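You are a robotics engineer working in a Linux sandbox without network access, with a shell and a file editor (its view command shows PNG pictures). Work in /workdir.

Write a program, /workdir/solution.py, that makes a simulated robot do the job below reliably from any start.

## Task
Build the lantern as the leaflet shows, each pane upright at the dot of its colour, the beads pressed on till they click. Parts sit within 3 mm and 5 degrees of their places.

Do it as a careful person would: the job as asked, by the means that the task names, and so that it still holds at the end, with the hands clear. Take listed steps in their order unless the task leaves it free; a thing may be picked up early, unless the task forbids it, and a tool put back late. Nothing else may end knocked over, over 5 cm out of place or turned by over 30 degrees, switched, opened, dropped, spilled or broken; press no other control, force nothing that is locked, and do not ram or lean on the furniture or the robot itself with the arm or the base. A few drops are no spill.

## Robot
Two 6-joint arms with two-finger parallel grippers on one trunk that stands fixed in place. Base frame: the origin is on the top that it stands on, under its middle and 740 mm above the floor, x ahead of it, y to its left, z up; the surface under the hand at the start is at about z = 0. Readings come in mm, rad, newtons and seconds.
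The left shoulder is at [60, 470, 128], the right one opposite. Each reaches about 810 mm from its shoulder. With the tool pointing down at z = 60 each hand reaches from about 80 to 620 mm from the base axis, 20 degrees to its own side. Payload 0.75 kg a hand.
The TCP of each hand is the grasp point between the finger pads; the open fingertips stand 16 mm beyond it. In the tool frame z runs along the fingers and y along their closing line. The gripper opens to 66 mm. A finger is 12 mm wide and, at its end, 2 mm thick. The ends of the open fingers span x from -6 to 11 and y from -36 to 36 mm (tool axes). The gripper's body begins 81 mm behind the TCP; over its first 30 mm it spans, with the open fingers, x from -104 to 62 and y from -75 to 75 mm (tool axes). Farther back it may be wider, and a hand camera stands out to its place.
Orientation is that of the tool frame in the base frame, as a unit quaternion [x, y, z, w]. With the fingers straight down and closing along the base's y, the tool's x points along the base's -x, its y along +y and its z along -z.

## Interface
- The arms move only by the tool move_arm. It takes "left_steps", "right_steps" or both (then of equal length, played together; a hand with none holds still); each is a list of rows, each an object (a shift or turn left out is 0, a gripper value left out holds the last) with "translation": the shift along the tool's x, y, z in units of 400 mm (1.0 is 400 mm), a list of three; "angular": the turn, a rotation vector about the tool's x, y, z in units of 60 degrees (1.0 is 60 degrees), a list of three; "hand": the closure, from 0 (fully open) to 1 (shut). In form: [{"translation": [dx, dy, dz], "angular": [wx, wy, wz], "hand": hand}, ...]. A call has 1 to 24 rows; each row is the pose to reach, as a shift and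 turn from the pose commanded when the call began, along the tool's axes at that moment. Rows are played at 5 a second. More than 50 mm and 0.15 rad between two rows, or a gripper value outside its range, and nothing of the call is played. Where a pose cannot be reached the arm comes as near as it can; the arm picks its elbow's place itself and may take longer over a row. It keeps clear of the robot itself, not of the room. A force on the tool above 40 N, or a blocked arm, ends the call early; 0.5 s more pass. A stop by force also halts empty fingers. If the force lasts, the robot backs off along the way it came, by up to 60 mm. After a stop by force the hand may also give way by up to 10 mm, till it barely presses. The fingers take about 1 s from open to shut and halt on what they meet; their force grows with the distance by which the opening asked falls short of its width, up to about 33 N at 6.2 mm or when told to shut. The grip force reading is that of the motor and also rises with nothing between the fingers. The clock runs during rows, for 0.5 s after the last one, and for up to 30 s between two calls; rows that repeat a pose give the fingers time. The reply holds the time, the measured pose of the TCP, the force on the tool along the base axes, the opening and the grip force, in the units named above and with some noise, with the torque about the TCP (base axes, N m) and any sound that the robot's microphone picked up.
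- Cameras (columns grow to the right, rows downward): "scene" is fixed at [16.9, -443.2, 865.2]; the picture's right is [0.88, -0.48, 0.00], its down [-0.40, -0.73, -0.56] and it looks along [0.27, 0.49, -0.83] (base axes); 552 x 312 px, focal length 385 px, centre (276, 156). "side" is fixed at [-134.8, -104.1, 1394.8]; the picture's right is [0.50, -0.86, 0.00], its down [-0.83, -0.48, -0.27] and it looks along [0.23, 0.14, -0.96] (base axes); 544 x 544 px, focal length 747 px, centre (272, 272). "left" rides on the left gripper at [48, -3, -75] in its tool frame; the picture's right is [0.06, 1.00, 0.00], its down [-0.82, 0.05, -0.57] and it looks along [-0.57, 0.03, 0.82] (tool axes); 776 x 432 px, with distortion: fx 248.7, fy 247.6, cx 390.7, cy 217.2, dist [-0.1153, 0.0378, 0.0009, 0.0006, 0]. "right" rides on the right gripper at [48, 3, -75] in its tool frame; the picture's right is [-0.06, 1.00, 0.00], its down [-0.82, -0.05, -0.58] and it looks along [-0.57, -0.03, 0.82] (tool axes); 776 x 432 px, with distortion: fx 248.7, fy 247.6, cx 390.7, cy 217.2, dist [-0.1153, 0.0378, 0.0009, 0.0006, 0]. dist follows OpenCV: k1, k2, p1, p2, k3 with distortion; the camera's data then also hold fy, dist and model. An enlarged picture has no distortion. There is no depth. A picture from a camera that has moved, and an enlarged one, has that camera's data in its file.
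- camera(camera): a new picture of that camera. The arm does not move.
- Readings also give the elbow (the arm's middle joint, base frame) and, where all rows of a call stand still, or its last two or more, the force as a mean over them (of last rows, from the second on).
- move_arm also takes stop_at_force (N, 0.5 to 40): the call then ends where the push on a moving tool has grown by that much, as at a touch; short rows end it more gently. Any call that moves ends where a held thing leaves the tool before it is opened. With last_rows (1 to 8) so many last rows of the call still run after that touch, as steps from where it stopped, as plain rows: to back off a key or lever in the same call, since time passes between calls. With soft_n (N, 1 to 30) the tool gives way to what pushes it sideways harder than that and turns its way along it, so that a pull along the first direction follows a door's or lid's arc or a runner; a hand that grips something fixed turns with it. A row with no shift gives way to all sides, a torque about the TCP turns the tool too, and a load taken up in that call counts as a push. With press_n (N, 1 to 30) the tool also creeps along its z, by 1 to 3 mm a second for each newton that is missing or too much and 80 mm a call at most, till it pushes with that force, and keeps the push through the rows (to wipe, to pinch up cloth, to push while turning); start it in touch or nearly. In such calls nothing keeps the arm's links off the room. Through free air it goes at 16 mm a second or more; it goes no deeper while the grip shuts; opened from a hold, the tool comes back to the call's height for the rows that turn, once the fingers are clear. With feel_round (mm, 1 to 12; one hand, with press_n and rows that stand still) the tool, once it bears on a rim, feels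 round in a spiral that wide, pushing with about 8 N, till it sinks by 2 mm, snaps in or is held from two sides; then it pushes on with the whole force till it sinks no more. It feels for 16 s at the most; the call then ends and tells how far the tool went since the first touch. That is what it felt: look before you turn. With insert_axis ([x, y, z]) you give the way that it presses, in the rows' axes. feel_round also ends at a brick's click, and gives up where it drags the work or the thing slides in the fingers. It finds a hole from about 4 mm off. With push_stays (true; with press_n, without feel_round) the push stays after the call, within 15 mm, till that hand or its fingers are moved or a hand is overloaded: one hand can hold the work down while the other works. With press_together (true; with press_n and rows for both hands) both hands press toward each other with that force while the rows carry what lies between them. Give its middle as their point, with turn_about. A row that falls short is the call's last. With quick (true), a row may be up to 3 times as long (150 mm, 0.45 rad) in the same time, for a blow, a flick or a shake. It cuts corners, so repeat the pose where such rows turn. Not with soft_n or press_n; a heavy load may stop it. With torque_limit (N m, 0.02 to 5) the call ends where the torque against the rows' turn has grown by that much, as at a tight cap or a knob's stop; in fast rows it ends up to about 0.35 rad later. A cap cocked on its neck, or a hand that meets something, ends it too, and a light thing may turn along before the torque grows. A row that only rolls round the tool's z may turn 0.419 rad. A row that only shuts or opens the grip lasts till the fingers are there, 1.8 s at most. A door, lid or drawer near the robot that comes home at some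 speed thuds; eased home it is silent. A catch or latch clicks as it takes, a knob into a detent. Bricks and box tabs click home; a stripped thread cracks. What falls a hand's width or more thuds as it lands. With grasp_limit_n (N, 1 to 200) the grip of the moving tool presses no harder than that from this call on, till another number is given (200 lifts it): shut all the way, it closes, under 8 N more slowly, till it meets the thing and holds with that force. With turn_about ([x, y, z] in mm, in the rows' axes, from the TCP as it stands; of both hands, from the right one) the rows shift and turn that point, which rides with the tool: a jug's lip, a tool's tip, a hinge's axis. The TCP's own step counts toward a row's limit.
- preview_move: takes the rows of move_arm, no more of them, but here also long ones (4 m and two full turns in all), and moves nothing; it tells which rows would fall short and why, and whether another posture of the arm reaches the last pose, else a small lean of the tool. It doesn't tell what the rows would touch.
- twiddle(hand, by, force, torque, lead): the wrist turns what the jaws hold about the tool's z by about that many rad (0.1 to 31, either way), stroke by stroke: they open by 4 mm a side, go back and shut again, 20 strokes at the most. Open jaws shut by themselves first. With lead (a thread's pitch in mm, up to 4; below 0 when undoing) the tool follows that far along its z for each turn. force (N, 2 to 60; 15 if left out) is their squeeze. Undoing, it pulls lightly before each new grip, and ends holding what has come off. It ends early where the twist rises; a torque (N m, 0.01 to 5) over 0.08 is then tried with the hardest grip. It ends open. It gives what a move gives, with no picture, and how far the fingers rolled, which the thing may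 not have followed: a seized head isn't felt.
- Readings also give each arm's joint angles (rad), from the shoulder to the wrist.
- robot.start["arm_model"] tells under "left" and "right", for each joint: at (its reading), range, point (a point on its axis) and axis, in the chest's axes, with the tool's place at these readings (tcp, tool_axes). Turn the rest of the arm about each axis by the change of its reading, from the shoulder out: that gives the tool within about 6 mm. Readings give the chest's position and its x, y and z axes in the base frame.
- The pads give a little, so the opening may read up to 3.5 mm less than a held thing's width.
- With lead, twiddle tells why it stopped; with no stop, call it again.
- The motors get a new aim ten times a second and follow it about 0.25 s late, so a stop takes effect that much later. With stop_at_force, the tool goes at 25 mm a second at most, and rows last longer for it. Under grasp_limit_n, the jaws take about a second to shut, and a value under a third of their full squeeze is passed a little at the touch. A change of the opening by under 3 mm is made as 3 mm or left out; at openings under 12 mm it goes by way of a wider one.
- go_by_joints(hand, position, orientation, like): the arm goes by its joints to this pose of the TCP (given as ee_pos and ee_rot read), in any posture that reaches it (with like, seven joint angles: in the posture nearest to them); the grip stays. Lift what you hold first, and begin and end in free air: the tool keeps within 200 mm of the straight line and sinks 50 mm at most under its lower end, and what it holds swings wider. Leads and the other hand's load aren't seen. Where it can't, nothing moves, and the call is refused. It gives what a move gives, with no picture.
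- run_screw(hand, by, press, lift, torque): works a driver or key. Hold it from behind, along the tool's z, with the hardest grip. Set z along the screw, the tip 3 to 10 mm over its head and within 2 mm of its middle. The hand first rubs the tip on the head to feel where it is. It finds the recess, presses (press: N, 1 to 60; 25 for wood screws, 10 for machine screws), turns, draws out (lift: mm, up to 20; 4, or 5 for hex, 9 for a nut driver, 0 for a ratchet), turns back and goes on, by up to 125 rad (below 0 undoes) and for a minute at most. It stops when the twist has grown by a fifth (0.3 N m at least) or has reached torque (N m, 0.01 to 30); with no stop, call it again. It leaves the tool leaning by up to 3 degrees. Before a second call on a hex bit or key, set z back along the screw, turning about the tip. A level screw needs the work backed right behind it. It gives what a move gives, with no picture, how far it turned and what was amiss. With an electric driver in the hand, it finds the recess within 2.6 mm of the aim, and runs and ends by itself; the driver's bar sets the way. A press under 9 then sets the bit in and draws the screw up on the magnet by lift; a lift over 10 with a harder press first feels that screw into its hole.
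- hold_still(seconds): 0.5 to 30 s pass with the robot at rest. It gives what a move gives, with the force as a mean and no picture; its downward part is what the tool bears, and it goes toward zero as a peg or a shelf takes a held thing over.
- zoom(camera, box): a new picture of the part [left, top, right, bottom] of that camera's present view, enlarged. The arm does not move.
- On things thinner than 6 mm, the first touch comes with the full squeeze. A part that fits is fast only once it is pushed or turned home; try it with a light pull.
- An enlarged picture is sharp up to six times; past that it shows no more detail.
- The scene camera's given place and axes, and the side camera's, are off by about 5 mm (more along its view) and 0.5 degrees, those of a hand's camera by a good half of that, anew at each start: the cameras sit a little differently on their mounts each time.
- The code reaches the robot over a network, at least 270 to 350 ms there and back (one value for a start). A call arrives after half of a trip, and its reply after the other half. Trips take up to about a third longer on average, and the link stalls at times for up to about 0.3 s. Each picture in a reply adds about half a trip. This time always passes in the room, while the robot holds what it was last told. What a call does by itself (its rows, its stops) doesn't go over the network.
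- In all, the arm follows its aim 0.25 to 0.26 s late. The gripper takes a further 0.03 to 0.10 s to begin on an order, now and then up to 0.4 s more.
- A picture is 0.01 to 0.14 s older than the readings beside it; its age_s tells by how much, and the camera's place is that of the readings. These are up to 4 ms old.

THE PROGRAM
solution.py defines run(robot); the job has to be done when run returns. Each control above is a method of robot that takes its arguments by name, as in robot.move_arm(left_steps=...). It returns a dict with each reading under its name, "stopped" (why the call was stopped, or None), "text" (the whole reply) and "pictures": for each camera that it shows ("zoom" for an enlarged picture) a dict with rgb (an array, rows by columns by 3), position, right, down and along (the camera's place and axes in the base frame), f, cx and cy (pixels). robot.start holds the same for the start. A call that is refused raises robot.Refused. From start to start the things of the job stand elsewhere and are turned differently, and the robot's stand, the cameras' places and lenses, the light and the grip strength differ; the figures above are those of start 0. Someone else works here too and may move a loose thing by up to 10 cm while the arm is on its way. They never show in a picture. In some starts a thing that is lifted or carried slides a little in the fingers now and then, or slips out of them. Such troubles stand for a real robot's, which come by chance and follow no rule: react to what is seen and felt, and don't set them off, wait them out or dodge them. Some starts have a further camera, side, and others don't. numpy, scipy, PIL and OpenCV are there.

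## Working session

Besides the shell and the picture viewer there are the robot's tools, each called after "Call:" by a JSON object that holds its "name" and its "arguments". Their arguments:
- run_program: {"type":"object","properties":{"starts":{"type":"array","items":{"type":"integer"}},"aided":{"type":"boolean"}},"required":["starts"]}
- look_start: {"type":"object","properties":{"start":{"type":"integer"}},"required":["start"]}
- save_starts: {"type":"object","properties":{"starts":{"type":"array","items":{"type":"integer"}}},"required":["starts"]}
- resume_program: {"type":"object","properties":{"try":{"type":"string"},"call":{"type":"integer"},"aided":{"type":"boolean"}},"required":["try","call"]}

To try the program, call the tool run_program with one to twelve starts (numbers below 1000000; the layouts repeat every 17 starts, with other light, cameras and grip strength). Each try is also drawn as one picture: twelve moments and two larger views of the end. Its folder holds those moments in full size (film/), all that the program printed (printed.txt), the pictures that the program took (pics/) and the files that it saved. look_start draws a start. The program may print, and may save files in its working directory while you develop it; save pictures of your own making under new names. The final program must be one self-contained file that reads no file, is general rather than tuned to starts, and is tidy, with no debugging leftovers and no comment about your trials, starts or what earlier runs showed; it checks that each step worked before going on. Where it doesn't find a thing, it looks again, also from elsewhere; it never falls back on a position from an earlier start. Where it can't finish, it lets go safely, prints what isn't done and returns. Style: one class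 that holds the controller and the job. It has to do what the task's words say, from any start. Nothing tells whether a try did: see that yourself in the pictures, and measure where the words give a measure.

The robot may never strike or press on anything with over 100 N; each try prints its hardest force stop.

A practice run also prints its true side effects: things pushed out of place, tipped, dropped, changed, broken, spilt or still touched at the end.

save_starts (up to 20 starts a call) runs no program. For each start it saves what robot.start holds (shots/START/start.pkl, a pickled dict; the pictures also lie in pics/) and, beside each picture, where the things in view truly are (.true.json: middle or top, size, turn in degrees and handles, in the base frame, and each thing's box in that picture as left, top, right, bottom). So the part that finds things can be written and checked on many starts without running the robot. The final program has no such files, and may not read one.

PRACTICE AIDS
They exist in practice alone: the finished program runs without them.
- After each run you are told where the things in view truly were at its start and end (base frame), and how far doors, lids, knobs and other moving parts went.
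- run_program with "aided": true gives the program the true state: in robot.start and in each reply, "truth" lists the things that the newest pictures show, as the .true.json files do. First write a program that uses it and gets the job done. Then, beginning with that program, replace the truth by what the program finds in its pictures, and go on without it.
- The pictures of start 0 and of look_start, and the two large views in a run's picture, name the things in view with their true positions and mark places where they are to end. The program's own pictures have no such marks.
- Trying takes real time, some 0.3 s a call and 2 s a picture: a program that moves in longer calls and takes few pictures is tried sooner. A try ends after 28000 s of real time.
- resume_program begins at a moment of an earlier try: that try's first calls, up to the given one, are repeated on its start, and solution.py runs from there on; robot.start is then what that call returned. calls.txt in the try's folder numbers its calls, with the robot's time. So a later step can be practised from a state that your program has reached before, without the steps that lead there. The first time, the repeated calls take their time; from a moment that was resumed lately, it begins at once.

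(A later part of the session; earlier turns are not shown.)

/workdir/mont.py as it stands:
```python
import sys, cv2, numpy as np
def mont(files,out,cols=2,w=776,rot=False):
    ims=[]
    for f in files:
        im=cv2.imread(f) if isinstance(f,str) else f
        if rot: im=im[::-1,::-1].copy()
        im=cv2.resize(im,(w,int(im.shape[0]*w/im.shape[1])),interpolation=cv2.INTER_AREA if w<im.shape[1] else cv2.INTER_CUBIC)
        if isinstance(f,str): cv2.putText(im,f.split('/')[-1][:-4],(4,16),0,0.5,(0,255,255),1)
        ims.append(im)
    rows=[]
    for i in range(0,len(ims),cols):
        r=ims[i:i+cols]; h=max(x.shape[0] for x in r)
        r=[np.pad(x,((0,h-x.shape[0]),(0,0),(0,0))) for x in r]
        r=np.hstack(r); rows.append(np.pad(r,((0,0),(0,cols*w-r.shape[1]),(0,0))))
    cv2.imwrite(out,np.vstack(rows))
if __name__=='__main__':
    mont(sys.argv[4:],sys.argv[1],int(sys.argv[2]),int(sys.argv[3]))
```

Call:
{"name": "run_program", "arguments": {"starts": [158,159,160,161,162,163,164,165,166,167,168,169]}}

```text
start 158: the program ran to its end; ended at 2292 s after 963 calls; force stops 0; side effects: none; picture: runs/063_start158/film.png
truly, at the start (base frame, mm): lantern base middle [155.0, 49.0, 62.0], turned -164.0 degrees; battery tea light middle [408.0, 200.0, 18.0], turned 138.0 degrees; grooved post middle [312.0, 66.0, 45.0], turned 156.0 degrees; grooved post middle [296.0, 121.0, 45.0], turned -109.0 degrees; grooved post middle [261.0, 194.0, 45.0], turned -92.0 degrees; grooved post middle [421.0, 74.0, 45.0], turned -3.0 degrees; lantern pane middle [455.0, -85.0, 51.0], turned -27.0 degrees; lantern pane middle [409.0, -177.0, 51.0], turned -27.0 degrees; lantern pane middle [477.0, -43.0, 51.0], turned -27.0 degrees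; lantern pane middle [432.0, -132.0, 51.0], turned -27.0 degrees; lantern roof middle [405.0, 443.0, 21.0], turned -52.0 degrees; cap bead middle [140.0, -75.0, 9.0], turned -54.0 degrees; cap bead middle [114.0, -131.0, 9.0], turned 110.0 degrees; cap bead middle [309.0, -83.0, 9.0], turned 178.0 degrees; cap bead middle [154.0, -136.0, 9.0], turned 165.0 degrees; slotted block middle [443.0, -108.0, 11.0], turned -117.0 degrees
truly, at the end (base frame, mm): lantern base middle [154.0, 49.0, 62.0], turned -164.0 degrees; battery tea light middle [154.0, 49.0, 38.0], turned -63.0 degrees; grooved post middle [102.0, 78.0, 65.0], turned 19.0 degrees; grooved post middle [126.0, -3.0, 65.0], turned -73.0 degrees; grooved post middle [206.0, 21.0, 65.0], turned -165.0 degrees; grooved post middle [183.0, 102.0, 65.0], turned -165.0 degrees; lantern pane middle [165.0, 10.0, 65.0], turned -163.0 degrees; lantern pane middle [195.0, 62.0, 65.0], turned -73.0 degrees; lantern pane middle [335.0, -9.0, 2.0], turned 0.0 degrees; lantern pane middle [142.0, 90.0, 65.0], turned 17.0 degrees; lantern roof middle [405.0, 443.0, 21.0], turned -52.0 degrees; cap bead middle [140.0, -75.0, 9.0], turned -54.0 degrees; cap bead middle [114.0, -131.0, 9.0], turned 110.0 degrees; cap bead middle [309.0, -83.0, 9.0], turned 178.0 degrees; cap bead middle [154.0, -136.0, 9.0], turned 165.0 degrees
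Looking again, as the pane or the base isn't where it should be.
Looking again, as the pane or the base isn't where it should be.
Looking again, as the pane or the base isn't where it should be.
Looking again, as the pane or the base isn't where it should be.
Looking again, as the pane or the base isn't where it should be.
Looking again, as the pane or the base isn't where it should be.
Stopped, as the pane doesn't go into its place. Not fitted: yellow pane, roof, bead, bead, bead, bead.

start 159: the program ran to its end; ended at 1553 s after 730 calls; force stops 0; side effects: none; picture: runs/063_start159/film.png
truly, at the start (base frame, mm): lantern base middle [358.0, 186.0, 62.0], turned 75.0 degrees; battery tea light middle [418.0, 355.0, 18.0], turned -68.0 degrees; grooved post middle [413.0, 297.0, 45.0], turned -63.0 degrees; grooved post middle [87.0, 195.0, 45.0], turned 97.0 degrees; grooved post middle [123.0, 73.0, 45.0], turned -106.0 degrees; grooved post middle [396.0, 31.0, 45.0], turned 174.0 degrees; lantern pane middle [369.0, -139.0, 51.0], turned -10.0 degrees; lantern pane middle [352.0, -241.0, 51.0], turned -10.0 degrees; lantern pane middle [377.0, -93.0, 51.0], turned -10.0 degrees; lantern pane middle [360.0, -191.0, 51.0], turned -10.0 degrees; lantern roof middle [372.0, 592.0, 21.0], turned -67.0 degrees; cap bead middle [158.0, 112.0, 9.0], turned -179.0 degrees; cap bead middle [173.0, 41.0, 9.0], turned -109.0 degrees; cap bead middle [227.0, 83.0, 9.0], turned -65.0 degrees; cap bead middle [298.0, -1.0, 9.0], turned -155.0 degrees; slotted block middle [365.0, -165.0, 11.0], turned -100.0 degrees
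truly, at the end (base frame, mm): lantern base middle [357.0, 186.0, 62.0], turned 75.0 degrees; battery tea light middle [358.0, 186.0, 38.0], turned -150.0 degrees; grooved post middle [387.0, 135.0, 65.0], turned 76.0 degrees; grooved post middle [408.0, 216.0, 65.0], turned 78.0 degrees; grooved post middle [327.0, 237.0, 65.0], turned -15.0 degrees; grooved post middle [306.0, 156.0, 65.0], turned -106.0 degrees; lantern pane middle [317.0, 196.0, 65.0], turned 76.0 degrees; lantern pane middle [346.0, 145.0, 65.0], turned -15.0 degrees; lantern pane middle [367.0, 226.0, 65.0], turned -15.0 degrees; lantern pane middle [398.0, 176.0, 65.0], turned 76.0 degrees; lantern roof middle [357.0, 186.0, 131.0], turned 166.0 degrees; cap bead middle [387.0, 135.0, 125.0], turned 1.0 degrees; cap bead middle [408.0, 216.0, 125.0], turned 61.0 degrees; cap bead middle [306.0, 156.0, 125.0], turned -153.0 degrees; cap bead middle [327.0, 238.0, 125.0], turned -139.0 degrees
The lantern is built.

start 160: the program ran to its end; ended at 1548 s after 727 calls; force stops 0; side effects: none; picture: runs/063_start160/film.png
truly, at the start (base frame, mm): lantern base middle [430.0, -70.0, 62.0], turned -73.0 degrees; battery tea light middle [341.0, 47.0, 18.0], turned -163.0 degrees; grooved post middle [388.0, 145.0, 45.0], turned -32.0 degrees; grooved post middle [329.0, 158.0, 45.0], turned 116.0 degrees; grooved post middle [159.0, 100.0, 45.0], turned 22.0 degrees; grooved post middle [280.0, -164.0, 45.0], turned 88.0 degrees; lantern pane middle [361.0, -327.0, 51.0], turned 25.0 degrees; lantern pane middle [404.0, -421.0, 51.0], turned 25.0 degrees; lantern pane middle [341.0, -285.0, 51.0], turned 25.0 degrees; lantern pane middle [383.0, -375.0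, 51.0], turned 25.0 degrees; lantern roof middle [190.0, 326.0, 21.0], turned 175.0 degrees; cap bead middle [94.0, -170.0, 9.0], turned 82.0 degrees; cap bead middle [212.0, -267.0, 9.0], turned 81.0 degrees; cap bead middle [234.0, -216.0, 9.0], turned 101.0 degrees; cap bead middle [102.0, -306.0, 9.0], turned -115.0 degrees; slotted block middle [372.0, -351.0, 11.0], turned -65.0 degrees
truly, at the end (base frame, mm): lantern base middle [430.0, -69.0, 62.0], turned -74.0 degrees; battery tea light middle [429.0, -70.0, 38.0], turned 48.0 degrees; grooved post middle [481.0, -97.0, 65.0], turned 17.0 degrees; grooved post middle [401.0, -121.0, 65.0], turned -164.0 degrees; grooved post middle [458.0, -17.0, 65.0], turned -163.0 degrees; grooved post middle [377.0, -40.0, 65.0], turned -163.0 degrees; lantern pane middle [469.0, -57.0, 65.0], turned -74.0 degrees; lantern pane middle [418.0, -28.0, 65.0], turned -164.0 degrees; lantern pane middle [441.0, -109.0, 65.0], turned 16.0 degrees; lantern pane middle [389.0, -80.0, 65.0], turned 106.0 degrees; lantern roof middle [429.0, -69.0, 131.0], turned 16.0 degrees; cap bead middle [377.0, -41.0, 125.0], turned 84.0 degrees; cap bead middle [401.0, -121.0, 125.0], turned 170.0 degrees; cap bead middle [458.0, -17.0, 125.0], turned -159.0 degrees; cap bead middle [482.0, -98.0, 125.0], turned 43.0 degrees; slotted block middle [372.0, -352.0, 11.0], turned -65.0 degrees
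The lantern is built.

start 161: the program ran to its end; ended at 1527 s after 739 calls; force stops 0; side effects: none; picture: runs/063_start161/film.png
truly, at the start (base frame, mm): lantern base middle [251.0, 19.0, 62.0], turned -88.0 degrees; battery tea light middle [332.0, 171.0, 18.0], turned -59.0 degrees; grooved post middle [436.0, 58.0, 45.0], turned 178.0 degrees; grooved post middle [427.0, 149.0, 45.0], turned 122.0 degrees; grooved post middle [211.0, 319.0, 45.0], turned 41.0 degrees; grooved post middle [379.0, 31.0, 45.0], turned 104.0 degrees; lantern pane middle [417.0, -154.0, 51.0], turned -33.0 degrees; lantern pane middle [361.0, -240.0, 51.0], turned -33.0 degrees; lantern pane middle [443.0, -114.0, 51.0], turned -33.0 degrees; lantern pane middle [388.0, -198.0, 51.0], turned -33.0 degrees; lantern roof middle [319.0, 338.0, 21.0], turned -82.0 degrees; cap bead middle [122.0, -25.0, 9.0], turned -57.0 degrees; cap bead middle [136.0, -123.0, 9.0], turned -90.0 degrees; cap bead middle [280.0, -80.0, 9.0], turned -115.0 degrees; cap bead middle [175.0, -133.0, 9.0], turned -77.0 degrees; slotted block middle [402.0, -176.0, 11.0], turned -123.0 degrees
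truly, at the end (base frame, mm): lantern base middle [251.0, 19.0, 62.0], turned -88.0 degrees; battery tea light middle [251.0, 20.0, 38.0], turned -87.0 degrees; grooved post middle [211.0, -24.0, 65.0], turned 92.0 degrees; grooved post middle [292.0, 63.0, 65.0], turned 92.0 degrees; grooved post middle [208.0, 60.0, 65.0], turned 92.0 degrees; grooved post middle [294.0, -22.0, 65.0], turned 92.0 degrees; lantern pane middle [293.0, 21.0, 65.0], turned -89.0 degrees; lantern pane middle [250.0, 61.0, 65.0], turned 2.0 degrees; lantern pane middle [253.0, -23.0, 65.0], turned 2.0 degrees; lantern pane middle [210.0, 18.0, 65.0], turned -89.0 degrees; lantern roof middle [251.0, 19.0, 131.0], turned -89.0 degrees; cap bead middle [211.0, -24.0, 125.0], turned 50.0 degrees; cap bead middle [292.0, 63.0, 125.0], turned -112.0 degrees; cap bead middle [295.0, -21.0, 125.0], turned -176.0 degrees; cap bead middle [208.0, 60.0, 125.0], turned -107.0 degrees
Looking again, as the bead isn't where it was.
The lantern is built.

start 162: the program ran to its end; ended at 1548 s after 706 calls; force stops 0; side effects: none; picture: runs/063_start162/film.png
truly, at the start (base frame, mm): lantern base middle [297.0, -87.0, 62.0], turned 96.0 degrees; battery tea light middle [68.0, 86.0, 18.0], turned -156.0 degrees; grooved post middle [436.0, 385.0, 45.0], turned 32.0 degrees; grooved post middle [300.0, 257.0, 45.0], turned 160.0 degrees; grooved post middle [262.0, 106.0, 45.0], turned -78.0 degrees; grooved post middle [89.0, -117.0, 45.0], turned 175.0 degrees; lantern pane middle [331.0, -297.0, 51.0], turned 5.0 degrees; lantern pane middle [341.0, -400.0, 51.0], turned 5.0 degrees; lantern pane middle [327.0, -250.0, 51.0], turned 5.0 degrees; lantern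 pane middle [336.0, -350.0, 51.0], turned 5.0 degrees; lantern roof middle [159.0, 302.0, 21.0], turned 76.0 degrees; cap bead middle [45.0, -82.0, 9.0], turned -149.0 degrees; cap bead middle [45.0, -185.0, 9.0], turned 73.0 degrees; cap bead middle [245.0, -203.0, 9.0], turned 111.0 degrees; cap bead middle [111.0, -273.0, 9.0], turned -9.0 degrees; glue stick lid middle [600.0, 460.0, 76.0], turned -40.0 degrees
truly, at the end (base frame, mm): lantern base middle [297.0, -87.0, 62.0], turned 95.0 degrees; battery tea light middle [297.0, -87.0, 38.0], turned 89.0 degrees; grooved post middle [343.0, -125.0, 65.0], turned 95.0 degrees; grooved post middle [259.0, -133.0, 65.0], turned -85.0 degrees; grooved post middle [335.0, -41.0, 65.0], turned -173.0 degrees; grooved post middle [251.0, -49.0, 65.0], turned 4.0 degrees; lantern pane middle [255.0, -91.0, 65.0], turned 95.0 degrees; lantern pane middle [300.0, -128.0, 65.0], turned 5.0 degrees; lantern pane middle [293.0, -46.0, 65.0], turned -175.0 degrees; lantern pane middle [339.0, -83.0, 65.0], turned -85.0 degrees; lantern roof middle [296.0, -87.0, 131.0], turned -85.0 degrees; cap bead middle [343.0, -125.0, 125.0], turned -158.0 degrees; cap bead middle [335.0, -41.0, 125.0], turned -74.0 degrees; cap bead middle [259.0, -133.0, 125.0], turned 29.0 degrees; cap bead middle [251.0, -49.0, 125.0], turned -106.0 degrees; slotted block middle [334.0, -321.0, 11.0], turned -85.0 degrees
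The lantern is built.

start 163: the program ran to its end; ended at 2620 s after 1218 calls; force stops 1, the hardest at 45 N; side effects: none; picture: runs/063_start163/film.png
truly, at the start (base frame, mm): lantern base middle [225.0, 78.0, 62.0], turned -10.0 degrees; battery tea light middle [82.0, -152.0, 18.0], turned 58.0 degrees; grooved post middle [162.0, -75.0, 45.0], turned -135.0 degrees; grooved post middle [97.0, -23.0, 45.0], turned -27.0 degrees; grooved post middle [-30.0, -164.0, 45.0], turned 31.0 degrees; grooved post middle [-33.0, 104.0, 45.0], turned 80.0 degrees; lantern pane middle [34.0, 209.0, 51.0], turned -169.0 degrees; lantern pane middle [14.0, 310.0, 51.0], turned -169.0 degrees; lantern pane middle [43.0, 162.0, 51.0], turned -169.0 degrees; lantern pane middle [23.0, 260.0, 51.0], turned -169.0 degrees; lantern roof middle [134.0, -270.0, 21.0], turned 2.0 degrees; cap bead middle [276.0, 218.0, 9.0], turned 145.0 degrees; cap bead middle [386.0, 148.0, 9.0], turned 12.0 degrees; cap bead middle [94.0, 69.0, 9.0], turned -146.0 degrees; cap bead middle [254.0, 291.0, 9.0], turned -57.0 degrees; slotted block middle [28.0, 235.0, 11.0], turned 101.0 degrees
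truly, at the end (base frame, mm): lantern base middle [220.0, 73.0, 62.0], turned -14.0 degrees; battery tea light middle [220.0, 72.0, 38.0], turned 104.0 degrees; grooved post middle [188.0, 123.0, 65.0], turned 76.0 degrees; grooved post middle [169.0, 42.0, 65.0], turned 76.0 degrees; grooved post middle [270.0, 104.0, 65.0], turned 164.0 degrees; grooved post middle [250.0, 22.0, 65.0], turned 167.0 degrees; lantern pane middle [229.0, 114.0, 65.0], turned -13.0 degrees; lantern pane middle [179.0, 82.0, 65.0], turned 76.0 degrees; lantern pane middle [260.0, 63.0, 65.0], turned -103.0 degrees; lantern pane middle [209.0, 32.0, 65.0], turned -14.0 degrees; lantern roof middle [220.0, 72.0, 131.0], turned 166.0 degrees; cap bead middle [251.0, 22.0, 125.0], turned -115.0 degrees; cap bead middle [189.0, 124.0, 125.0], turned -19.0 degrees; cap bead middle [270.0, 104.0, 125.0], turned 136.0 degrees; cap bead middle [169.0, 42.0, 125.0], turned 149.0 degrees
The lantern is built.

start 164: the program ran to its end; ended at 1632 s after 761 calls; force stops 0; side effects: none; picture: runs/063_start164/film.png
truly, at the start (base frame, mm): lantern base middle [274.0, 156.0, 62.0], turned -11.0 degrees; battery tea light middle [337.0, 322.0, 18.0], turned 135.0 degrees; grooved post middle [234.0, 284.0, 45.0], turned -63.0 degrees; grooved post middle [378.0, 73.0, 45.0], turned -21.0 degrees; grooved post middle [492.0, 107.0, 45.0], turned -104.0 degrees; grooved post middle [440.0, 163.0, 45.0], turned -104.0 degrees; lantern pane middle [440.0, -70.0, 51.0], turned -23.0 degrees; lantern pane middle [400.0, -165.0, 51.0], turned -23.0 degrees; lantern pane middle [459.0, -27.0, 51.0], turned -23.0 degrees; lantern pane middle [419.0, -119.0,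 51.0], turned -23.0 degrees; lantern roof middle [387.0, 509.0, 21.0], turned -91.0 degrees; cap bead middle [314.0, -62.0, 9.0], turned 103.0 degrees; cap bead middle [89.0, 44.0, 9.0], turned 73.0 degrees; cap bead middle [250.0, 47.0, 9.0], turned 2.0 degrees; cap bead middle [273.0, -34.0, 9.0], turned -154.0 degrees; slotted block middle [430.0, -94.0, 11.0], turned -113.0 degrees
truly, at the end (base frame, mm): lantern base middle [274.0, 156.0, 62.0], turned -11.0 degrees; battery tea light middle [274.0, 155.0, 38.0], turned 139.0 degrees; grooved post middle [323.0, 189.0, 65.0], turned -11.0 degrees; grooved post middle [225.0, 122.0, 65.0], turned -11.0 degrees; grooved post middle [241.0, 205.0, 65.0], turned -14.0 degrees; grooved post middle [307.0, 106.0, 65.0], turned 77.0 degrees; lantern pane middle [282.0, 196.0, 65.0], turned -10.0 degrees; lantern pane middle [233.0, 164.0, 65.0], turned 80.0 degrees; lantern pane middle [316.0, 148.0, 65.0], turned 79.0 degrees; lantern pane middle [267.0, 114.0, 65.0], turned -11.0 degrees; lantern roof middle [274.0, 155.0, 131.0], turned 169.0 degrees; cap bead middle [241.0, 205.0, 125.0], turned 87.0 degrees; cap bead middle [307.0, 107.0, 125.0], turned -136.0 degrees; cap bead middle [323.0, 189.0, 125.0], turned -91.0 degrees; cap bead middle [225.0, 122.0, 125.0], turned -151.0 degrees
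Looking again, as the roof has left the fingers.
Looking again, as the roof isn't where it was.
The lantern is built.

start 165: the program ran to its end; ended at 1823 s after 852 calls; force stops 0; side effects: none; picture: runs/063_start165/film.png
truly, at the start (base frame, mm): lantern base middle [357.0, 113.0, 62.0], turned -90.0 degrees; battery tea light middle [134.0, 265.0, 18.0], turned -167.0 degrees; grooved post middle [401.0, 1.0, 45.0], turned 143.0 degrees; grooved post middle [247.0, 74.0, 45.0], turned -153.0 degrees; grooved post middle [45.0, 131.0, 45.0], turned 111.0 degrees; grooved post middle [134.0, -110.0, 45.0], turned -3.0 degrees; lantern pane middle [316.0, -202.0, 51.0], turned -20.0 degrees; lantern pane middle [281.0, -299.0, 51.0], turned -20.0 degrees; lantern pane middle [332.0, -158.0, 51.0], turned -20.0 degrees; lantern pane middle [298.0, -252.0, 51.0], turned -20.0 degrees; lantern roof middle [374.0, 387.0, 21.0], turned 107.0 degrees; cap bead middle [94.0, -31.0, 9.0], turned 135.0 degrees; cap bead middle [178.0, -206.0, 9.0], turned -96.0 degrees; cap bead middle [338.0, -13.0, 9.0], turned -75.0 degrees; cap bead middle [285.0, -5.0, 9.0], turned -103.0 degrees; slotted block middle [307.0, -227.0, 11.0], turned -110.0 degrees
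truly, at the end (base frame, mm): lantern base middle [358.0, 112.0, 62.0], turned -91.0 degrees; battery tea light middle [358.0, 112.0, 38.0], turned -92.0 degrees; grooved post middle [399.0, 69.0, 65.0], turned 90.0 degrees; grooved post middle [315.0, 70.0, 65.0], turned -1.0 degrees; grooved post middle [316.0, 155.0, 65.0], turned -90.0 degrees; grooved post middle [400.0, 153.0, 65.0], turned -180.0 degrees; lantern pane middle [399.0, 112.0, 65.0], turned 89.0 degrees; lantern pane middle [358.0, 154.0, 65.0], turned -1.0 degrees; lantern pane middle [356.0, 70.0, 65.0], turned 179.0 degrees; lantern pane middle [315.0, 113.0, 65.0], turned 89.0 degrees; lantern roof middle [357.0, 112.0, 131.0], turned 179.0 degrees; cap bead middle [316.0, 155.0, 125.0], turned -79.0 degrees; cap bead middle [399.0, 69.0, 125.0], turned 4.0 degrees; cap bead middle [315.0, 71.0, 125.0], turned -148.0 degrees; cap bead middle [400.0, 153.0, 125.0], turned 138.0 degrees; glue stick lid middle [600.0, 560.0, 76.0], turned -40.0 degrees
The lantern is built.

start 166: the program ran to its end; ended at 1809 s after 864 calls; force stops 0; side effects: none; picture: runs/063_start166/film.png
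truly, at the start (base frame, mm): lantern base middle [467.0, -24.0, 62.0], turned -2.0 degrees; battery tea light middle [339.0, 387.0, 18.0], turned -174.0 degrees; grooved post middle [214.0, 211.0, 45.0], turned -10.0 degrees; grooved post middle [312.0, 41.0, 45.0], turned -136.0 degrees; grooved post middle [389.0, 570.0, 45.0], turned -46.0 degrees; grooved post middle [511.0, 383.0, 45.0], turned -6.0 degrees; lantern pane middle [340.0, -138.0, 51.0], turned 2.0 degrees; lantern pane middle [343.0, -241.0, 51.0], turned 2.0 degrees; lantern pane middle [339.0, -91.0, 51.0], turned 2.0 degrees; lantern pane middle [341.0, -191.0, 51.0], turned 2.0 degrees; lantern roof middle [419.0, 234.0, 21.0], turned -91.0 degrees; cap bead middle [128.0, -62.0, 9.0], turned -28.0 degrees; cap bead middle [120.0, -13.0, 9.0], turned -11.0 degrees; cap bead middle [326.0, 124.0, 9.0], turned -81.0 degrees; cap bead middle [212.0, -20.0, 9.0], turned -34.0 degrees; slotted block middle [341.0, -164.0, 11.0], turned -88.0 degrees
truly, at the end (base frame, mm): lantern base middle [464.0, -19.0, 62.0], turned -1.0 degrees; battery tea light middle [464.0, -18.0, 38.0], turned -175.0 degrees; grooved post middle [505.0, -62.0, 65.0], turned -1.0 degrees; grooved post middle [421.0, -60.0, 65.0], turned -96.0 degrees; grooved post middle [507.0, 22.0, 65.0], turned -2.0 degrees; grooved post middle [423.0, 24.0, 65.0], turned 89.0 degrees; lantern pane middle [464.0, 23.0, 65.0], turned 179.0 degrees; lantern pane middle [423.0, -18.0, 65.0], turned -91.0 degrees; lantern pane middle [506.0, -19.0, 65.0], turned 89.0 degrees; lantern pane middle [463.0, -61.0, 65.0], turned 0.0 degrees; lantern roof middle [465.0, -18.0, 131.0], turned -91.0 degrees; cap bead middle [505.0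, -62.0, 125.0], turned -137.0 degrees; cap bead middle [423.0, 24.0, 125.0], turned 179.0 degrees; cap bead middle [507.0, 22.0, 125.0], turned -102.0 degrees; cap bead middle [421.0, -60.0, 125.0], turned -36.0 degrees
The lantern is built.

start 167: the program ran to its end; ended at 1529 s after 731 calls; force stops 0; side effects: none; picture: runs/063_start167/film.png
truly, at the start (base frame, mm): lantern base middle [319.0, 63.0, 62.0], turned 40.0 degrees; battery tea light middle [141.0, 121.0, 18.0], turned 19.0 degrees; grooved post middle [285.0, -81.0, 45.0], turned -126.0 degrees; grooved post middle [46.0, 139.0, 45.0], turned 118.0 degrees; grooved post middle [221.0, 262.0, 45.0], turned -49.0 degrees; grooved post middle [110.0, 62.0, 45.0], turned 101.0 degrees; lantern pane middle [291.0, -244.0, 51.0], turned 14.0 degrees; lantern pane middle [316.0, -343.0, 51.0], turned 14.0 degrees; lantern pane middle [280.0, -198.0, 51.0], turned 14.0 degrees; lantern pane middle [304.0, -295.0, 51.0], turned 14.0 degrees; lantern roof middle [315.0, 308.0, 21.0], turned -176.0 degrees; cap bead middle [149.0, -23.0, 9.0], turned -20.0 degrees; cap bead middle [77.0, -181.0, 9.0], turned 5.0 degrees; cap bead middle [201.0, -100.0, 9.0], turned 178.0 degrees; cap bead middle [110.0, -58.0, 9.0], turned -108.0 degrees; slotted block middle [298.0, -269.0, 11.0], turned -76.0 degrees
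truly, at the end (base frame, mm): lantern base middle [319.0, 63.0, 62.0], turned 40.0 degrees; battery tea light middle [319.0, 62.0, 38.0], turned 150.0 degrees; grooved post middle [314.0, 4.0, 65.0], turned 131.0 degrees; grooved post middle [260.0, 68.0, 65.0], turned 42.0 degrees; grooved post middle [379.0, 58.0, 65.0], turned -46.0 degrees; grooved post middle [324.0, 122.0, 65.0], turned 129.0 degrees; lantern pane middle [292.0, 95.0, 65.0], turned -140.0 degrees; lantern pane middle [288.0, 36.0, 65.0], turned -50.0 degrees; lantern pane middle [351.0, 89.0, 65.0], turned 130.0 degrees; lantern pane middle [347.0, 31.0, 65.0], turned -141.0 degrees; lantern roof middle [319.0, 63.0, 131.0], turned -49.0 degrees; cap bead middle [260.0, 68.0, 125.0], turned -8.0 degrees; cap bead middle [314.0, 4.0, 125.0], turned -75.0 degrees; cap bead middle [324.0, 122.0, 125.0], turned -136.0 degrees; cap bead middle [379.0, 58.0, 125.0], turned -38.0 degrees; slotted block middle [297.0, -270.0, 11.0], turned -76.0 degrees
The lantern is built.

start 168: the program ran to its end; ended at 1642 s after 756 calls; force stops 0; side effects: none; picture: runs/063_start168/film.png
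truly, at the start (base frame, mm): lantern base middle [275.0, 50.0, 62.0], turned -89.0 degrees; battery tea light middle [284.0, 205.0, 18.0], turned -122.0 degrees; grooved post middle [222.0, 339.0, 45.0], turned 56.0 degrees; grooved post middle [417.0, 211.0, 45.0], turned -135.0 degrees; grooved post middle [378.0, 412.0, 45.0], turned -29.0 degrees; grooved post middle [113.0, 136.0, 45.0], turned -168.0 degrees; lantern pane middle [454.0, -145.0, 51.0], turned -9.0 degrees; lantern pane middle [438.0, -247.0, 51.0], turned -9.0 degrees; lantern pane middle [461.0, -98.0, 51.0], turned -9.0 degrees; lantern pane middle [446.0, -197.0, 51.0], turned -9.0 degrees; lantern roof middle [269.0, 446.0, 21.0], turned 75.0 degrees; cap bead middle [228.0, -58.0, 9.0], turned -151.0 degrees; cap bead middle [117.0, -82.0, 9.0], turned -94.0 degrees; cap bead middle [365.0, -74.0, 9.0], turned 130.0 degrees; cap bead middle [89.0, -15.0, 9.0], turned -140.0 degrees; slotted block middle [450.0, -171.0, 11.0], turned -99.0 degrees
truly, at the end (base frame, mm): lantern base middle [275.0, 50.0, 62.0], turned -88.0 degrees; battery tea light middle [275.0, 50.0, 38.0], turned -129.0 degrees; grooved post middle [232.0, 91.0, 65.0], turned -88.0 degrees; grooved post middle [318.0, 9.0, 65.0], turned 1.0 degrees; grooved post middle [315.0, 93.0, 65.0], turned -85.0 degrees; grooved post middle [234.0, 6.0, 65.0], turned -177.0 degrees; lantern pane middle [317.0, 52.0, 65.0], turned 91.0 degrees; lantern pane middle [274.0, 92.0, 65.0], turned -179.0 degrees; lantern pane middle [276.0, 8.0, 65.0], turned 2.0 degrees; lantern pane middle [233.0, 49.0, 65.0], turned -89.0 degrees; lantern roof middle [275.0, 50.0, 131.0], turned -89.0 degrees; cap bead middle [231.0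, 90.0, 125.0], turned 120.0 degrees; cap bead middle [315.0, 93.0, 125.0], turned -55.0 degrees; cap bead middle [234.0, 6.0, 125.0], turned -7.0 degrees; cap bead middle [318.0, 9.0, 125.0], turned 43.0 degrees
Looking again, as the light isn't where it was.
The lantern is built.

start 169: the program ran to its end; ended at 1641 s after 754 calls; force stops 0; side effects: none; picture: runs/063_start169/film.png
truly, at the start (base frame, mm): lantern base middle [90.0, 223.0, 62.0], turned 0.0 degrees; battery tea light middle [457.0, 95.0, 18.0], turned -20.0 degrees; grooved post middle [364.0, 312.0, 45.0], turned 79.0 degrees; grooved post middle [154.0, 0.0, 45.0], turned 154.0 degrees; grooved post middle [475.0, 8.0, 45.0], turned 155.0 degrees; grooved post middle [331.0, -93.0, 45.0], turned 65.0 degrees; lantern pane middle [328.0, -229.0, 51.0], turned 2.0 degrees; lantern pane middle [332.0, -332.0, 51.0], turned 2.0 degrees; lantern pane middle [327.0, -182.0, 51.0], turned 2.0 degrees; lantern pane middle [330.0, -282.0, 51.0], turned 2.0 degrees; lantern roof middle [255.0, 441.0, 21.0], turned -10.0 degrees; cap bead middle [222.0, 39.0, 9.0], turned 33.0 degrees; cap bead middle [223.0, -114.0, 9.0], turned 40.0 degrees; cap bead middle [321.0, -33.0, 9.0], turned -149.0 degrees; cap bead middle [229.0, -60.0, 9.0], turned -127.0 degrees; slotted block middle [329.0, -256.0, 11.0], turned -88.0 degrees
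truly, at the end (base frame, mm): lantern base middle [91.0, 223.0, 62.0], turned 0.0 degrees; battery tea light middle [91.0, 223.0, 38.0], turned -170.0 degrees; grooved post middle [133.0, 265.0, 65.0], turned 0.0 degrees; grooved post middle [49.0, 181.0, 65.0], turned 0.0 degrees; grooved post middle [49.0, 265.0, 65.0], turned 0.0 degrees; grooved post middle [133.0, 181.0, 65.0], turned -90.0 degrees; lantern pane middle [91.0, 265.0, 65.0], turned 0.0 degrees; lantern pane middle [49.0, 222.0, 65.0], turned -90.0 degrees; lantern pane middle [133.0, 223.0, 65.0], turned -90.0 degrees; lantern pane middle [91.0, 181.0, 65.0], turned -180.0 degrees; lantern roof middle [91.0, 224.0, 131.0], turned 90.0 degrees; cap bead middle [133.0, 181.0, 125.0], turned 35.0 degrees; cap bead middle [49.0, 265.0, 125.0], turned 35.0 degrees; cap bead middle [49.0, 181.0, 125.0], turned 145.0 degrees; cap bead middle [133.0, 265.0, 125.0], turned -130.0 degrees; slotted block middle [329.0, -256.0, 11.0], turned -88.0 degrees
The lantern is built.
```

```bash
cd /workdir; dev/lg 063_start158 . 190 | awk '/choose pane/{n++} n>=4' | grep -v -E 'poise|sink|find (leaflet|block|roof|bead)|find_panes|take_stock|CHECKPOINT (trouble|recov)|follow_base' | sed -E 's/ \[[-0-9., ]*\]?$//' | head -70
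```

```text
515 choose pane right at (476.6 -49.5 8.0|-0.4 -1.7 152.9) tilt 20
520 locate block True gain 0.59 bl57/225 pa74/131 (442.1 -118.5 -0.1|0 0 63.2)
520 locate pane True gain 0.73 pa96/208 (75.7 0.6 6.0|-1.5 -1.5 90.0)
526 close_on gap 2.0 force 28.8 (-26.4 0 78.8|0.1 160.0 0)
527 CHECKPOINT took_pane real 1414 cpu 94
537 measure False part (0 0 0|0 0 0) base (0 0 0|0 0 0) wr [0. 0. 0.] S37 1:37/5:41 ba60/404 pa85/139 pa84/108 pa74/238 pa37/355 po86/134 po94/91 po70/188 po87/178 li79/98
537 RAISE in line_up RuntimeError("the pane or the base isn't where it should be")
565 measure False part (0 0 0|0 0 0) base (0 0 0|0 0 0) wr [0. 0. 0.] S45 1:45/5:49 ba67/361 pa79/143 pa96/134 pa75/284 pa45/405 po81/136 po87/97 po64/185 po87/186 li66/109
565 RAISE in line_up RuntimeError("the pane or the base isn't where it should be")
591 locate pane True gain 0.47 pa52/392 (-17.3 -0.4 84.4|0.7 168.7 1.1)
594 locate pane True gain 0.68 pa74/220 (-16.9 0.3 86.3|-1.0 168.3 0.4)
600 close_on gap 2.0 force 29.2 (-18.5 0 40.5|155.7 -0.1 90.1)
602 CHECKPOINT handed real 1678 cpu 119
612 locate pane True gain 0.59 pa63/437 (-25.0 0.2 47.9|-156.8 -0.4 -88.3)
616 locate pane True gain 0.81 pa79/152 (-27.0 4.2 47.3|155.5 -1.6 86.9)
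620 close_on gap 2.0 force 29.2 (-13.6 0 82.3|0.2 170.0 0.1)
622 CHECKPOINT handed real 1732 cpu 120
630 measure True part (-12.2 -0.8 -5.4|0.5 -9.7 0.4) base (-1.0 -0.6 0|0 0 0.3) wr [0.1 -0.1 0.1] S54 1:48/5:54 ba62/430 pa84/135 pa58/139 pa73/244 pa54/331 po88/145 po90/105 po79/194 po88/2
630 CHECKPOINT lined real 1763 cpu 125
633 measure True part (0.3 -0.7 0.6|-0.6 0 2.8) base (-0.1 -0.7 0|0 0 0.2) wr [-0.2 -0.5 -0.2] S74 0.25:48/1:74 ba61/175 pa90/62 pa97/48 pa81/188 pa74/188 po6/16 po100/37 po78/123 po86/94 li
642 eased (-1.2 -0.3 97.6|-0.3 0.4 0) F 0 -1 12
645 measure True part (0.4 -0.2 0.2|1.3 0.8 -0.1) base (-0.2 -0.2 0|0 0 0) wr [-0.1 -0.5 0.2] S52 0.25:45/1:52/5:48 ba61/170 pa87/56 pa100/47 pa80/190 pa52/194 po94/36 po69/127 po90/99 li83/
654 eased (6.8 3.1 83.3|-0.5 -1.8 -0.4) F -2 -10 8
657 measure True part (0.8 -1.1 -0.1|-1.3 -0.6 1.9) base (0.6 0.4 0|0 0 -0.5) wr [0.1 0.4 0.1] S79 0.25:53/1:79 ba63/191 pa97/67 pa100/48 pa78/189 pa79/183 po5/20 po93/102 po77/134 po92/101 
667 eased (1.0 -6.4 84.6|-0.4 -0.3 0.8) F -2 -4 -2
669 measure True part (3.4 1.6 9.6|2.7 4.9 -4.9) base (-1.1 0.4 0|0 0 0.2) wr [0.5 -0.4 -0.4] S67 0.25:15/1:37/5:67 ba74/186 pa89/65 pa100/49 pa81/193 pa67/191 po0/4 po90/10 po73/126 po89/76
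672 measure True part (-2.0 -0.8 -8.6|-2.9 -7.4 1.9) base (0 0.2 0|0 0 0.1) wr [-0.6 0.1 0.2] S83 0.25:36/1:39/5:83 ba64/225 pa89/66 pa81/58 pa81/186 pa83/186 po80/25 po96/102 po83/128 po89/
681 eased (0.4 2.7 82.9|0 -0.1 -0.1) F 2 6 8
683 measure True part (0.1 -1.2 0.8|-0.5 -0.3 2.6) base (0 0 0|0 0 0) wr [-0.1 -0.1 0. ] S86 0.25:53/1:86 ba59/161 pa91/61 pa100/47 pa79/194 pa86/183 po95/103 po77/130 po88/78 li70/30
683 enter True
688 eased (-0.2 2.2 81.7|0 0.3 -0.2) F 0 -4 5
689 insert False
695 measure False part (0 0 0|0 0 0) base (0 0 0|0 0 0) wr [0. 0. 0.] S16 1:16/5:46 ba55/324 pa83/132 pa88/119 pa77/228 pa16/353 po87/77 po87/87 po72/209 po86/161 li37/69
695 RAISE in line_up RuntimeError("the pane or the base isn't where it should be")
724 locate pane True gain 0.26 pa32/380 (-29.5 -2.2 76.2|-13.1 160.9 -4.7)
729 locate pane True gain 0.63 pa81/176 (-28.1 -8.0 77.5|-14.0 161.0 0.5)
732 close_on gap 2.8 force 29.5 (-18.0 0 42.1|155.9 0.6 89.5)
734 CHECKPOINT handed real 2182 cpu 150
745 locate pane True gain 0.33 pa39/435 (-24.7 1.1 32.7|147.9 0.2 101.9)
749 locate pane True gain 0.85 pa85/152 (-27.3 4.3 29.5|146.2 -2.3 101.7)
753 close_on gap 2.0 force 28.8 (-12.6 0 81.8|0 170.2 -0.6)
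755 CHECKPOINT handed real 2243 cpu 152
763 measure False part (0 0 0|0 0 0) base (0 0 0|0 0 0) wr [0. 0. 0.] S36 1:36/5:44 ba69/421 pa81/141 pa62/140 pa74/241 pa36/351 po88/153 po87/178 po86/189 po86/210 li71/96
763 RAISE in line_up RuntimeError("the pane or the base isn't where it should be")
789 measure False part (0 0 0|0 0 0) base (0 0 0|0 0 0) wr [0. 0. 0.] S37 1:37/5:48 ba62/440 pa78/128 pa51/123 pa73/212 pa37/325 po89/142 po92/92 po88/187 po88/206 li71/96
789 RAISE in line_up RuntimeError("the pane or the base isn't where it should be")
814 locate pane True gain 0.34 pa74/404 (-1.7 -0.2 89.5|0.2 178.1 -0.2)
817 locate pane True gain 0.83 pa73/148 (-0.1 -0.1 90.8|-1.1 178.5 0.5)
820 close_on gap 2.0 force 29.1 (-27.1 0 34.5|0 100.1 -0.1)
822 CHECKPOINT handed real 2491 cpu 176
833 locate pane True gain 0.47 pa45/444 (-28.9 0.4 35.1|-0.3 101.2 -0.1)
836 locate pane True gain 0.84 pa87/152 (-28.1 -1.2 34.5|-0.5 102.0 0.5)
840 close_on gap 2.0 force 29.0 (-12.3 0 82.0|-0.2 170.1 -0.2)
842 CHECKPOINT handed real 2545 cpu 177
852 measure False part (0 0 0|0 0 0) base (0 0 0|0 0 0) wr [0. 0. 0.] S40 1:40/5:43 ba67/435 pa85/135 pa64/137 pa76/246 pa40/354 po89/148 po83/111 po83/190 po85/202 li68/96
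852 RAISE in line_up RuntimeError("the pane or the base isn't where it should be")
877 measure True part (0.1 -0.2 0|-0.1 -0.3 -0.1) base (-1.0 -0.4 0|0 0 0.1) wr [0.4 -0.4 0.2] S54 1:54/5:53 ba61/345 pa80/107 pa49/114 pa87/259 pa54/352 po88/120 po92/85 po82/178 po90/226 l
877 CHECKPOINT lined real 2681 cpu 193
880 measure True part (-0.1 -0.1 -0.2|-0.1 -0.2 0.1) base (-1.0 -0.7 0|0 0 0) wr [-0.8 -0.9 0.3] S59 0.25:59/1:61/5:68 ba70/182 pa85/68 pa69/83 pa85/190 pa59/222 po80/36 po82/39 po72/118 po8
888 eased (1.6 -0.3 87.8|-0.1 -0.2 0) F 0 -2 -4
891 measure True part (-1.9 -0.7 6.9|3.2 -9.5 0.1) base (-0.3 -0.2 0|0 0 -0.1) wr [0.2 0.1 -0.2] S63 0.25:50/1:54/5:63 ba58/201 pa89/68 pa61/83 pa84/187 pa63/226 po79/39 po70/41 po74/125 po8
896 eased (1.6 0.6 90.1|0.1 -0.3 -0.1) F -1 0 0
899 measure True part (-0.2 -0.1 -0.1|0 -0.3 0) base (-0.1 0 0|0 0 0) wr [0. -0.1 0.1] S60 0.25:60/1:64/5:68 ba76/162 pa88/72 pa100/51 pa83/190 pa60/241 po70/27 po95/22 po75/128 po84/73 li77
908 eased (0.4 0.2 83.1|-0.3 -0.1 0.1) F 0 -1 3
910 measure True part (0 0 0|0 -0.1 0) base (-0.1 0.1 0|0 0 0) wr [-0.3 0.3 -0.9] S60 0.25:60/1:62/5:62 ba67/168 pa94/75 pa100/51 pa82/193 pa60/236 po40/32 po84/13 po77/133 po78/74 li68/58
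910 enter True
916 eased (1.4 1.2 76.2|-0.1 -0.2 0) F 0 -8 1
917 insert False
928 locate pane True gain 0.37 pa60/414 (-7.3 -1.3 89.0|-0.3 172.0 0.4)
932 locate pane True gain 0.83 pa83/221 (-6.9 0.7 89.2|-2.6 172.0 0.1)
```

```bash
cd /workdir; dev/lg 063_start163 'choose|RAISE|NOTE|settle|enter|insert|check [TF]|handed|CHECKPOINT set|measure False' 130 | grep -v 'snap\|click' | head -90
```

```text
66 choose light right at (79.0 -149.2 0|0 0 0) tilt 10
162 enter False
164 insert False
172 insert False
181 CHECKPOINT set real 516 cpu 31
181 choose light left at (320.8 41.1 0|0 0 -30.0) tilt 10
234 NOTE move_arm stopped in row 8 (left hand): the force on the tool passed its limit at 45 N (the readings are from after the st
234 enter False
236 insert False
249 insert False
255 CHECKPOINT set real 727 cpu 39
255 choose light left at (220.4 -39.7 0|0 0 -165.0) tilt 10
356 enter False
358 insert False
383 enter True
388 insert True
390 check True
390 choose post left at (159.2 -72.5 0|0 0 46.3) tilt 10
419 enter True
433 insert True
435 check True
435 choose post left at (94.1 -20.8 0|0 0 63.3) tilt 10
463 enter True
477 insert True
479 check True
479 choose post left at (-36.6 105.8 0|0 0 79.7) tilt 10
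508 enter True
522 insert True
524 check True
524 choose post left at (-33.5 -161.7 0|0 0 120.3) tilt 40
555 enter True
568 insert True
570 check True
570 choose pane left at (10.1 311.8 6.0|0.2 -1.9 -168.7) tilt 10
599 enter True
611 insert True
613 check True
613 choose pane left at (29.6 211.5 4.4|-0.2 2.0 -168.6) tilt 10
712 enter False
713 insert False
793 enter True
804 insert True
806 check True
806 choose pane left at (21.6 261.5 6.5|0.2 -1.9 -168.7) tilt 10
836 enter True
850 insert True
852 check True
852 choose pane left at (40.4 159.8 4.3|0.1 -1.2 -168.5) tilt 10
935 enter False
936 insert False
996 enter True
1008 insert True
1010 check True
1010 choose roof right at (131.0 -267.5 0|0 0 2.1) tilt 10
1042 enter True
1048 insert True
1050 check True
1050 choose bead left at (382.5 151.2 0|0 0 0) tilt 0
1082 enter True
1088 insert True
1103 check True
1103 choose bead left at (250.3 293.4 0|0 0 0) tilt 10
1133 enter True
1137 insert True
1139 check True
1139 choose bead left at (273.1 220.9 0|0 0 0) tilt 10
1169 enter True
1175 insert True
1177 check True
1177 choose bead left at (90.7 71.6 0|0 0 0) tilt 10
1209 enter True
1214 insert True
1216 check True
```

```bash
cd /workdir; d=runs/063_start158; ls $d | grep -n 'jpg' | awk -F: '{print $2}' | sed -n '85,125p' | tr '\n' ' '
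```

```text
v085_locate_pane.jpg v086_locate_pane.jpg v087_locate_pane.jpg v088_locate_pane.jpg v089_locate_pane.jpg v090_locate_pane.jpg v091_locate_pane.jpg v092_measure_pane.jpg v093_measure_pane.jpg v094_measure_pane.jpg v095_measure_pane.jpg v096_measure_pane.jpg v097_measure_pane.jpg v098_measure_pane.jpg v099_measure_pane.jpg v100_measure_pane.jpg v101_locate_block.jpg v102_locate_pane.jpg v103_measure_pane.jpg v104_measure_pane.jpg v105_measure_pane.jpg v106_stock.jpg v107_stock.jpg v108_stock.jpg v109_stock.jpg v110_stock.jpg v111_stock.jpg v112_stock.jpg v113_measure_pane.jpg v114_measure_pane.jpg v115_measure_pane.jpg v116_stock.jpg v117_stock.jpg v118_stock.jpg v119_stock.jpg v120_stock.jpg v121_stock.jpg v122_stock.jpg v123_locate_pane.jpg v124_locate_pane.jpg v125_locate_pane.jpg 
```

```bash
cd /workdir; d=runs/063_start158; python3 mont.py m1.png 2 776 $d/v103* $d/v104* $d/v105* $d/v113* $d/v114* $d/v115* && echo ok
```

```text
ok
```

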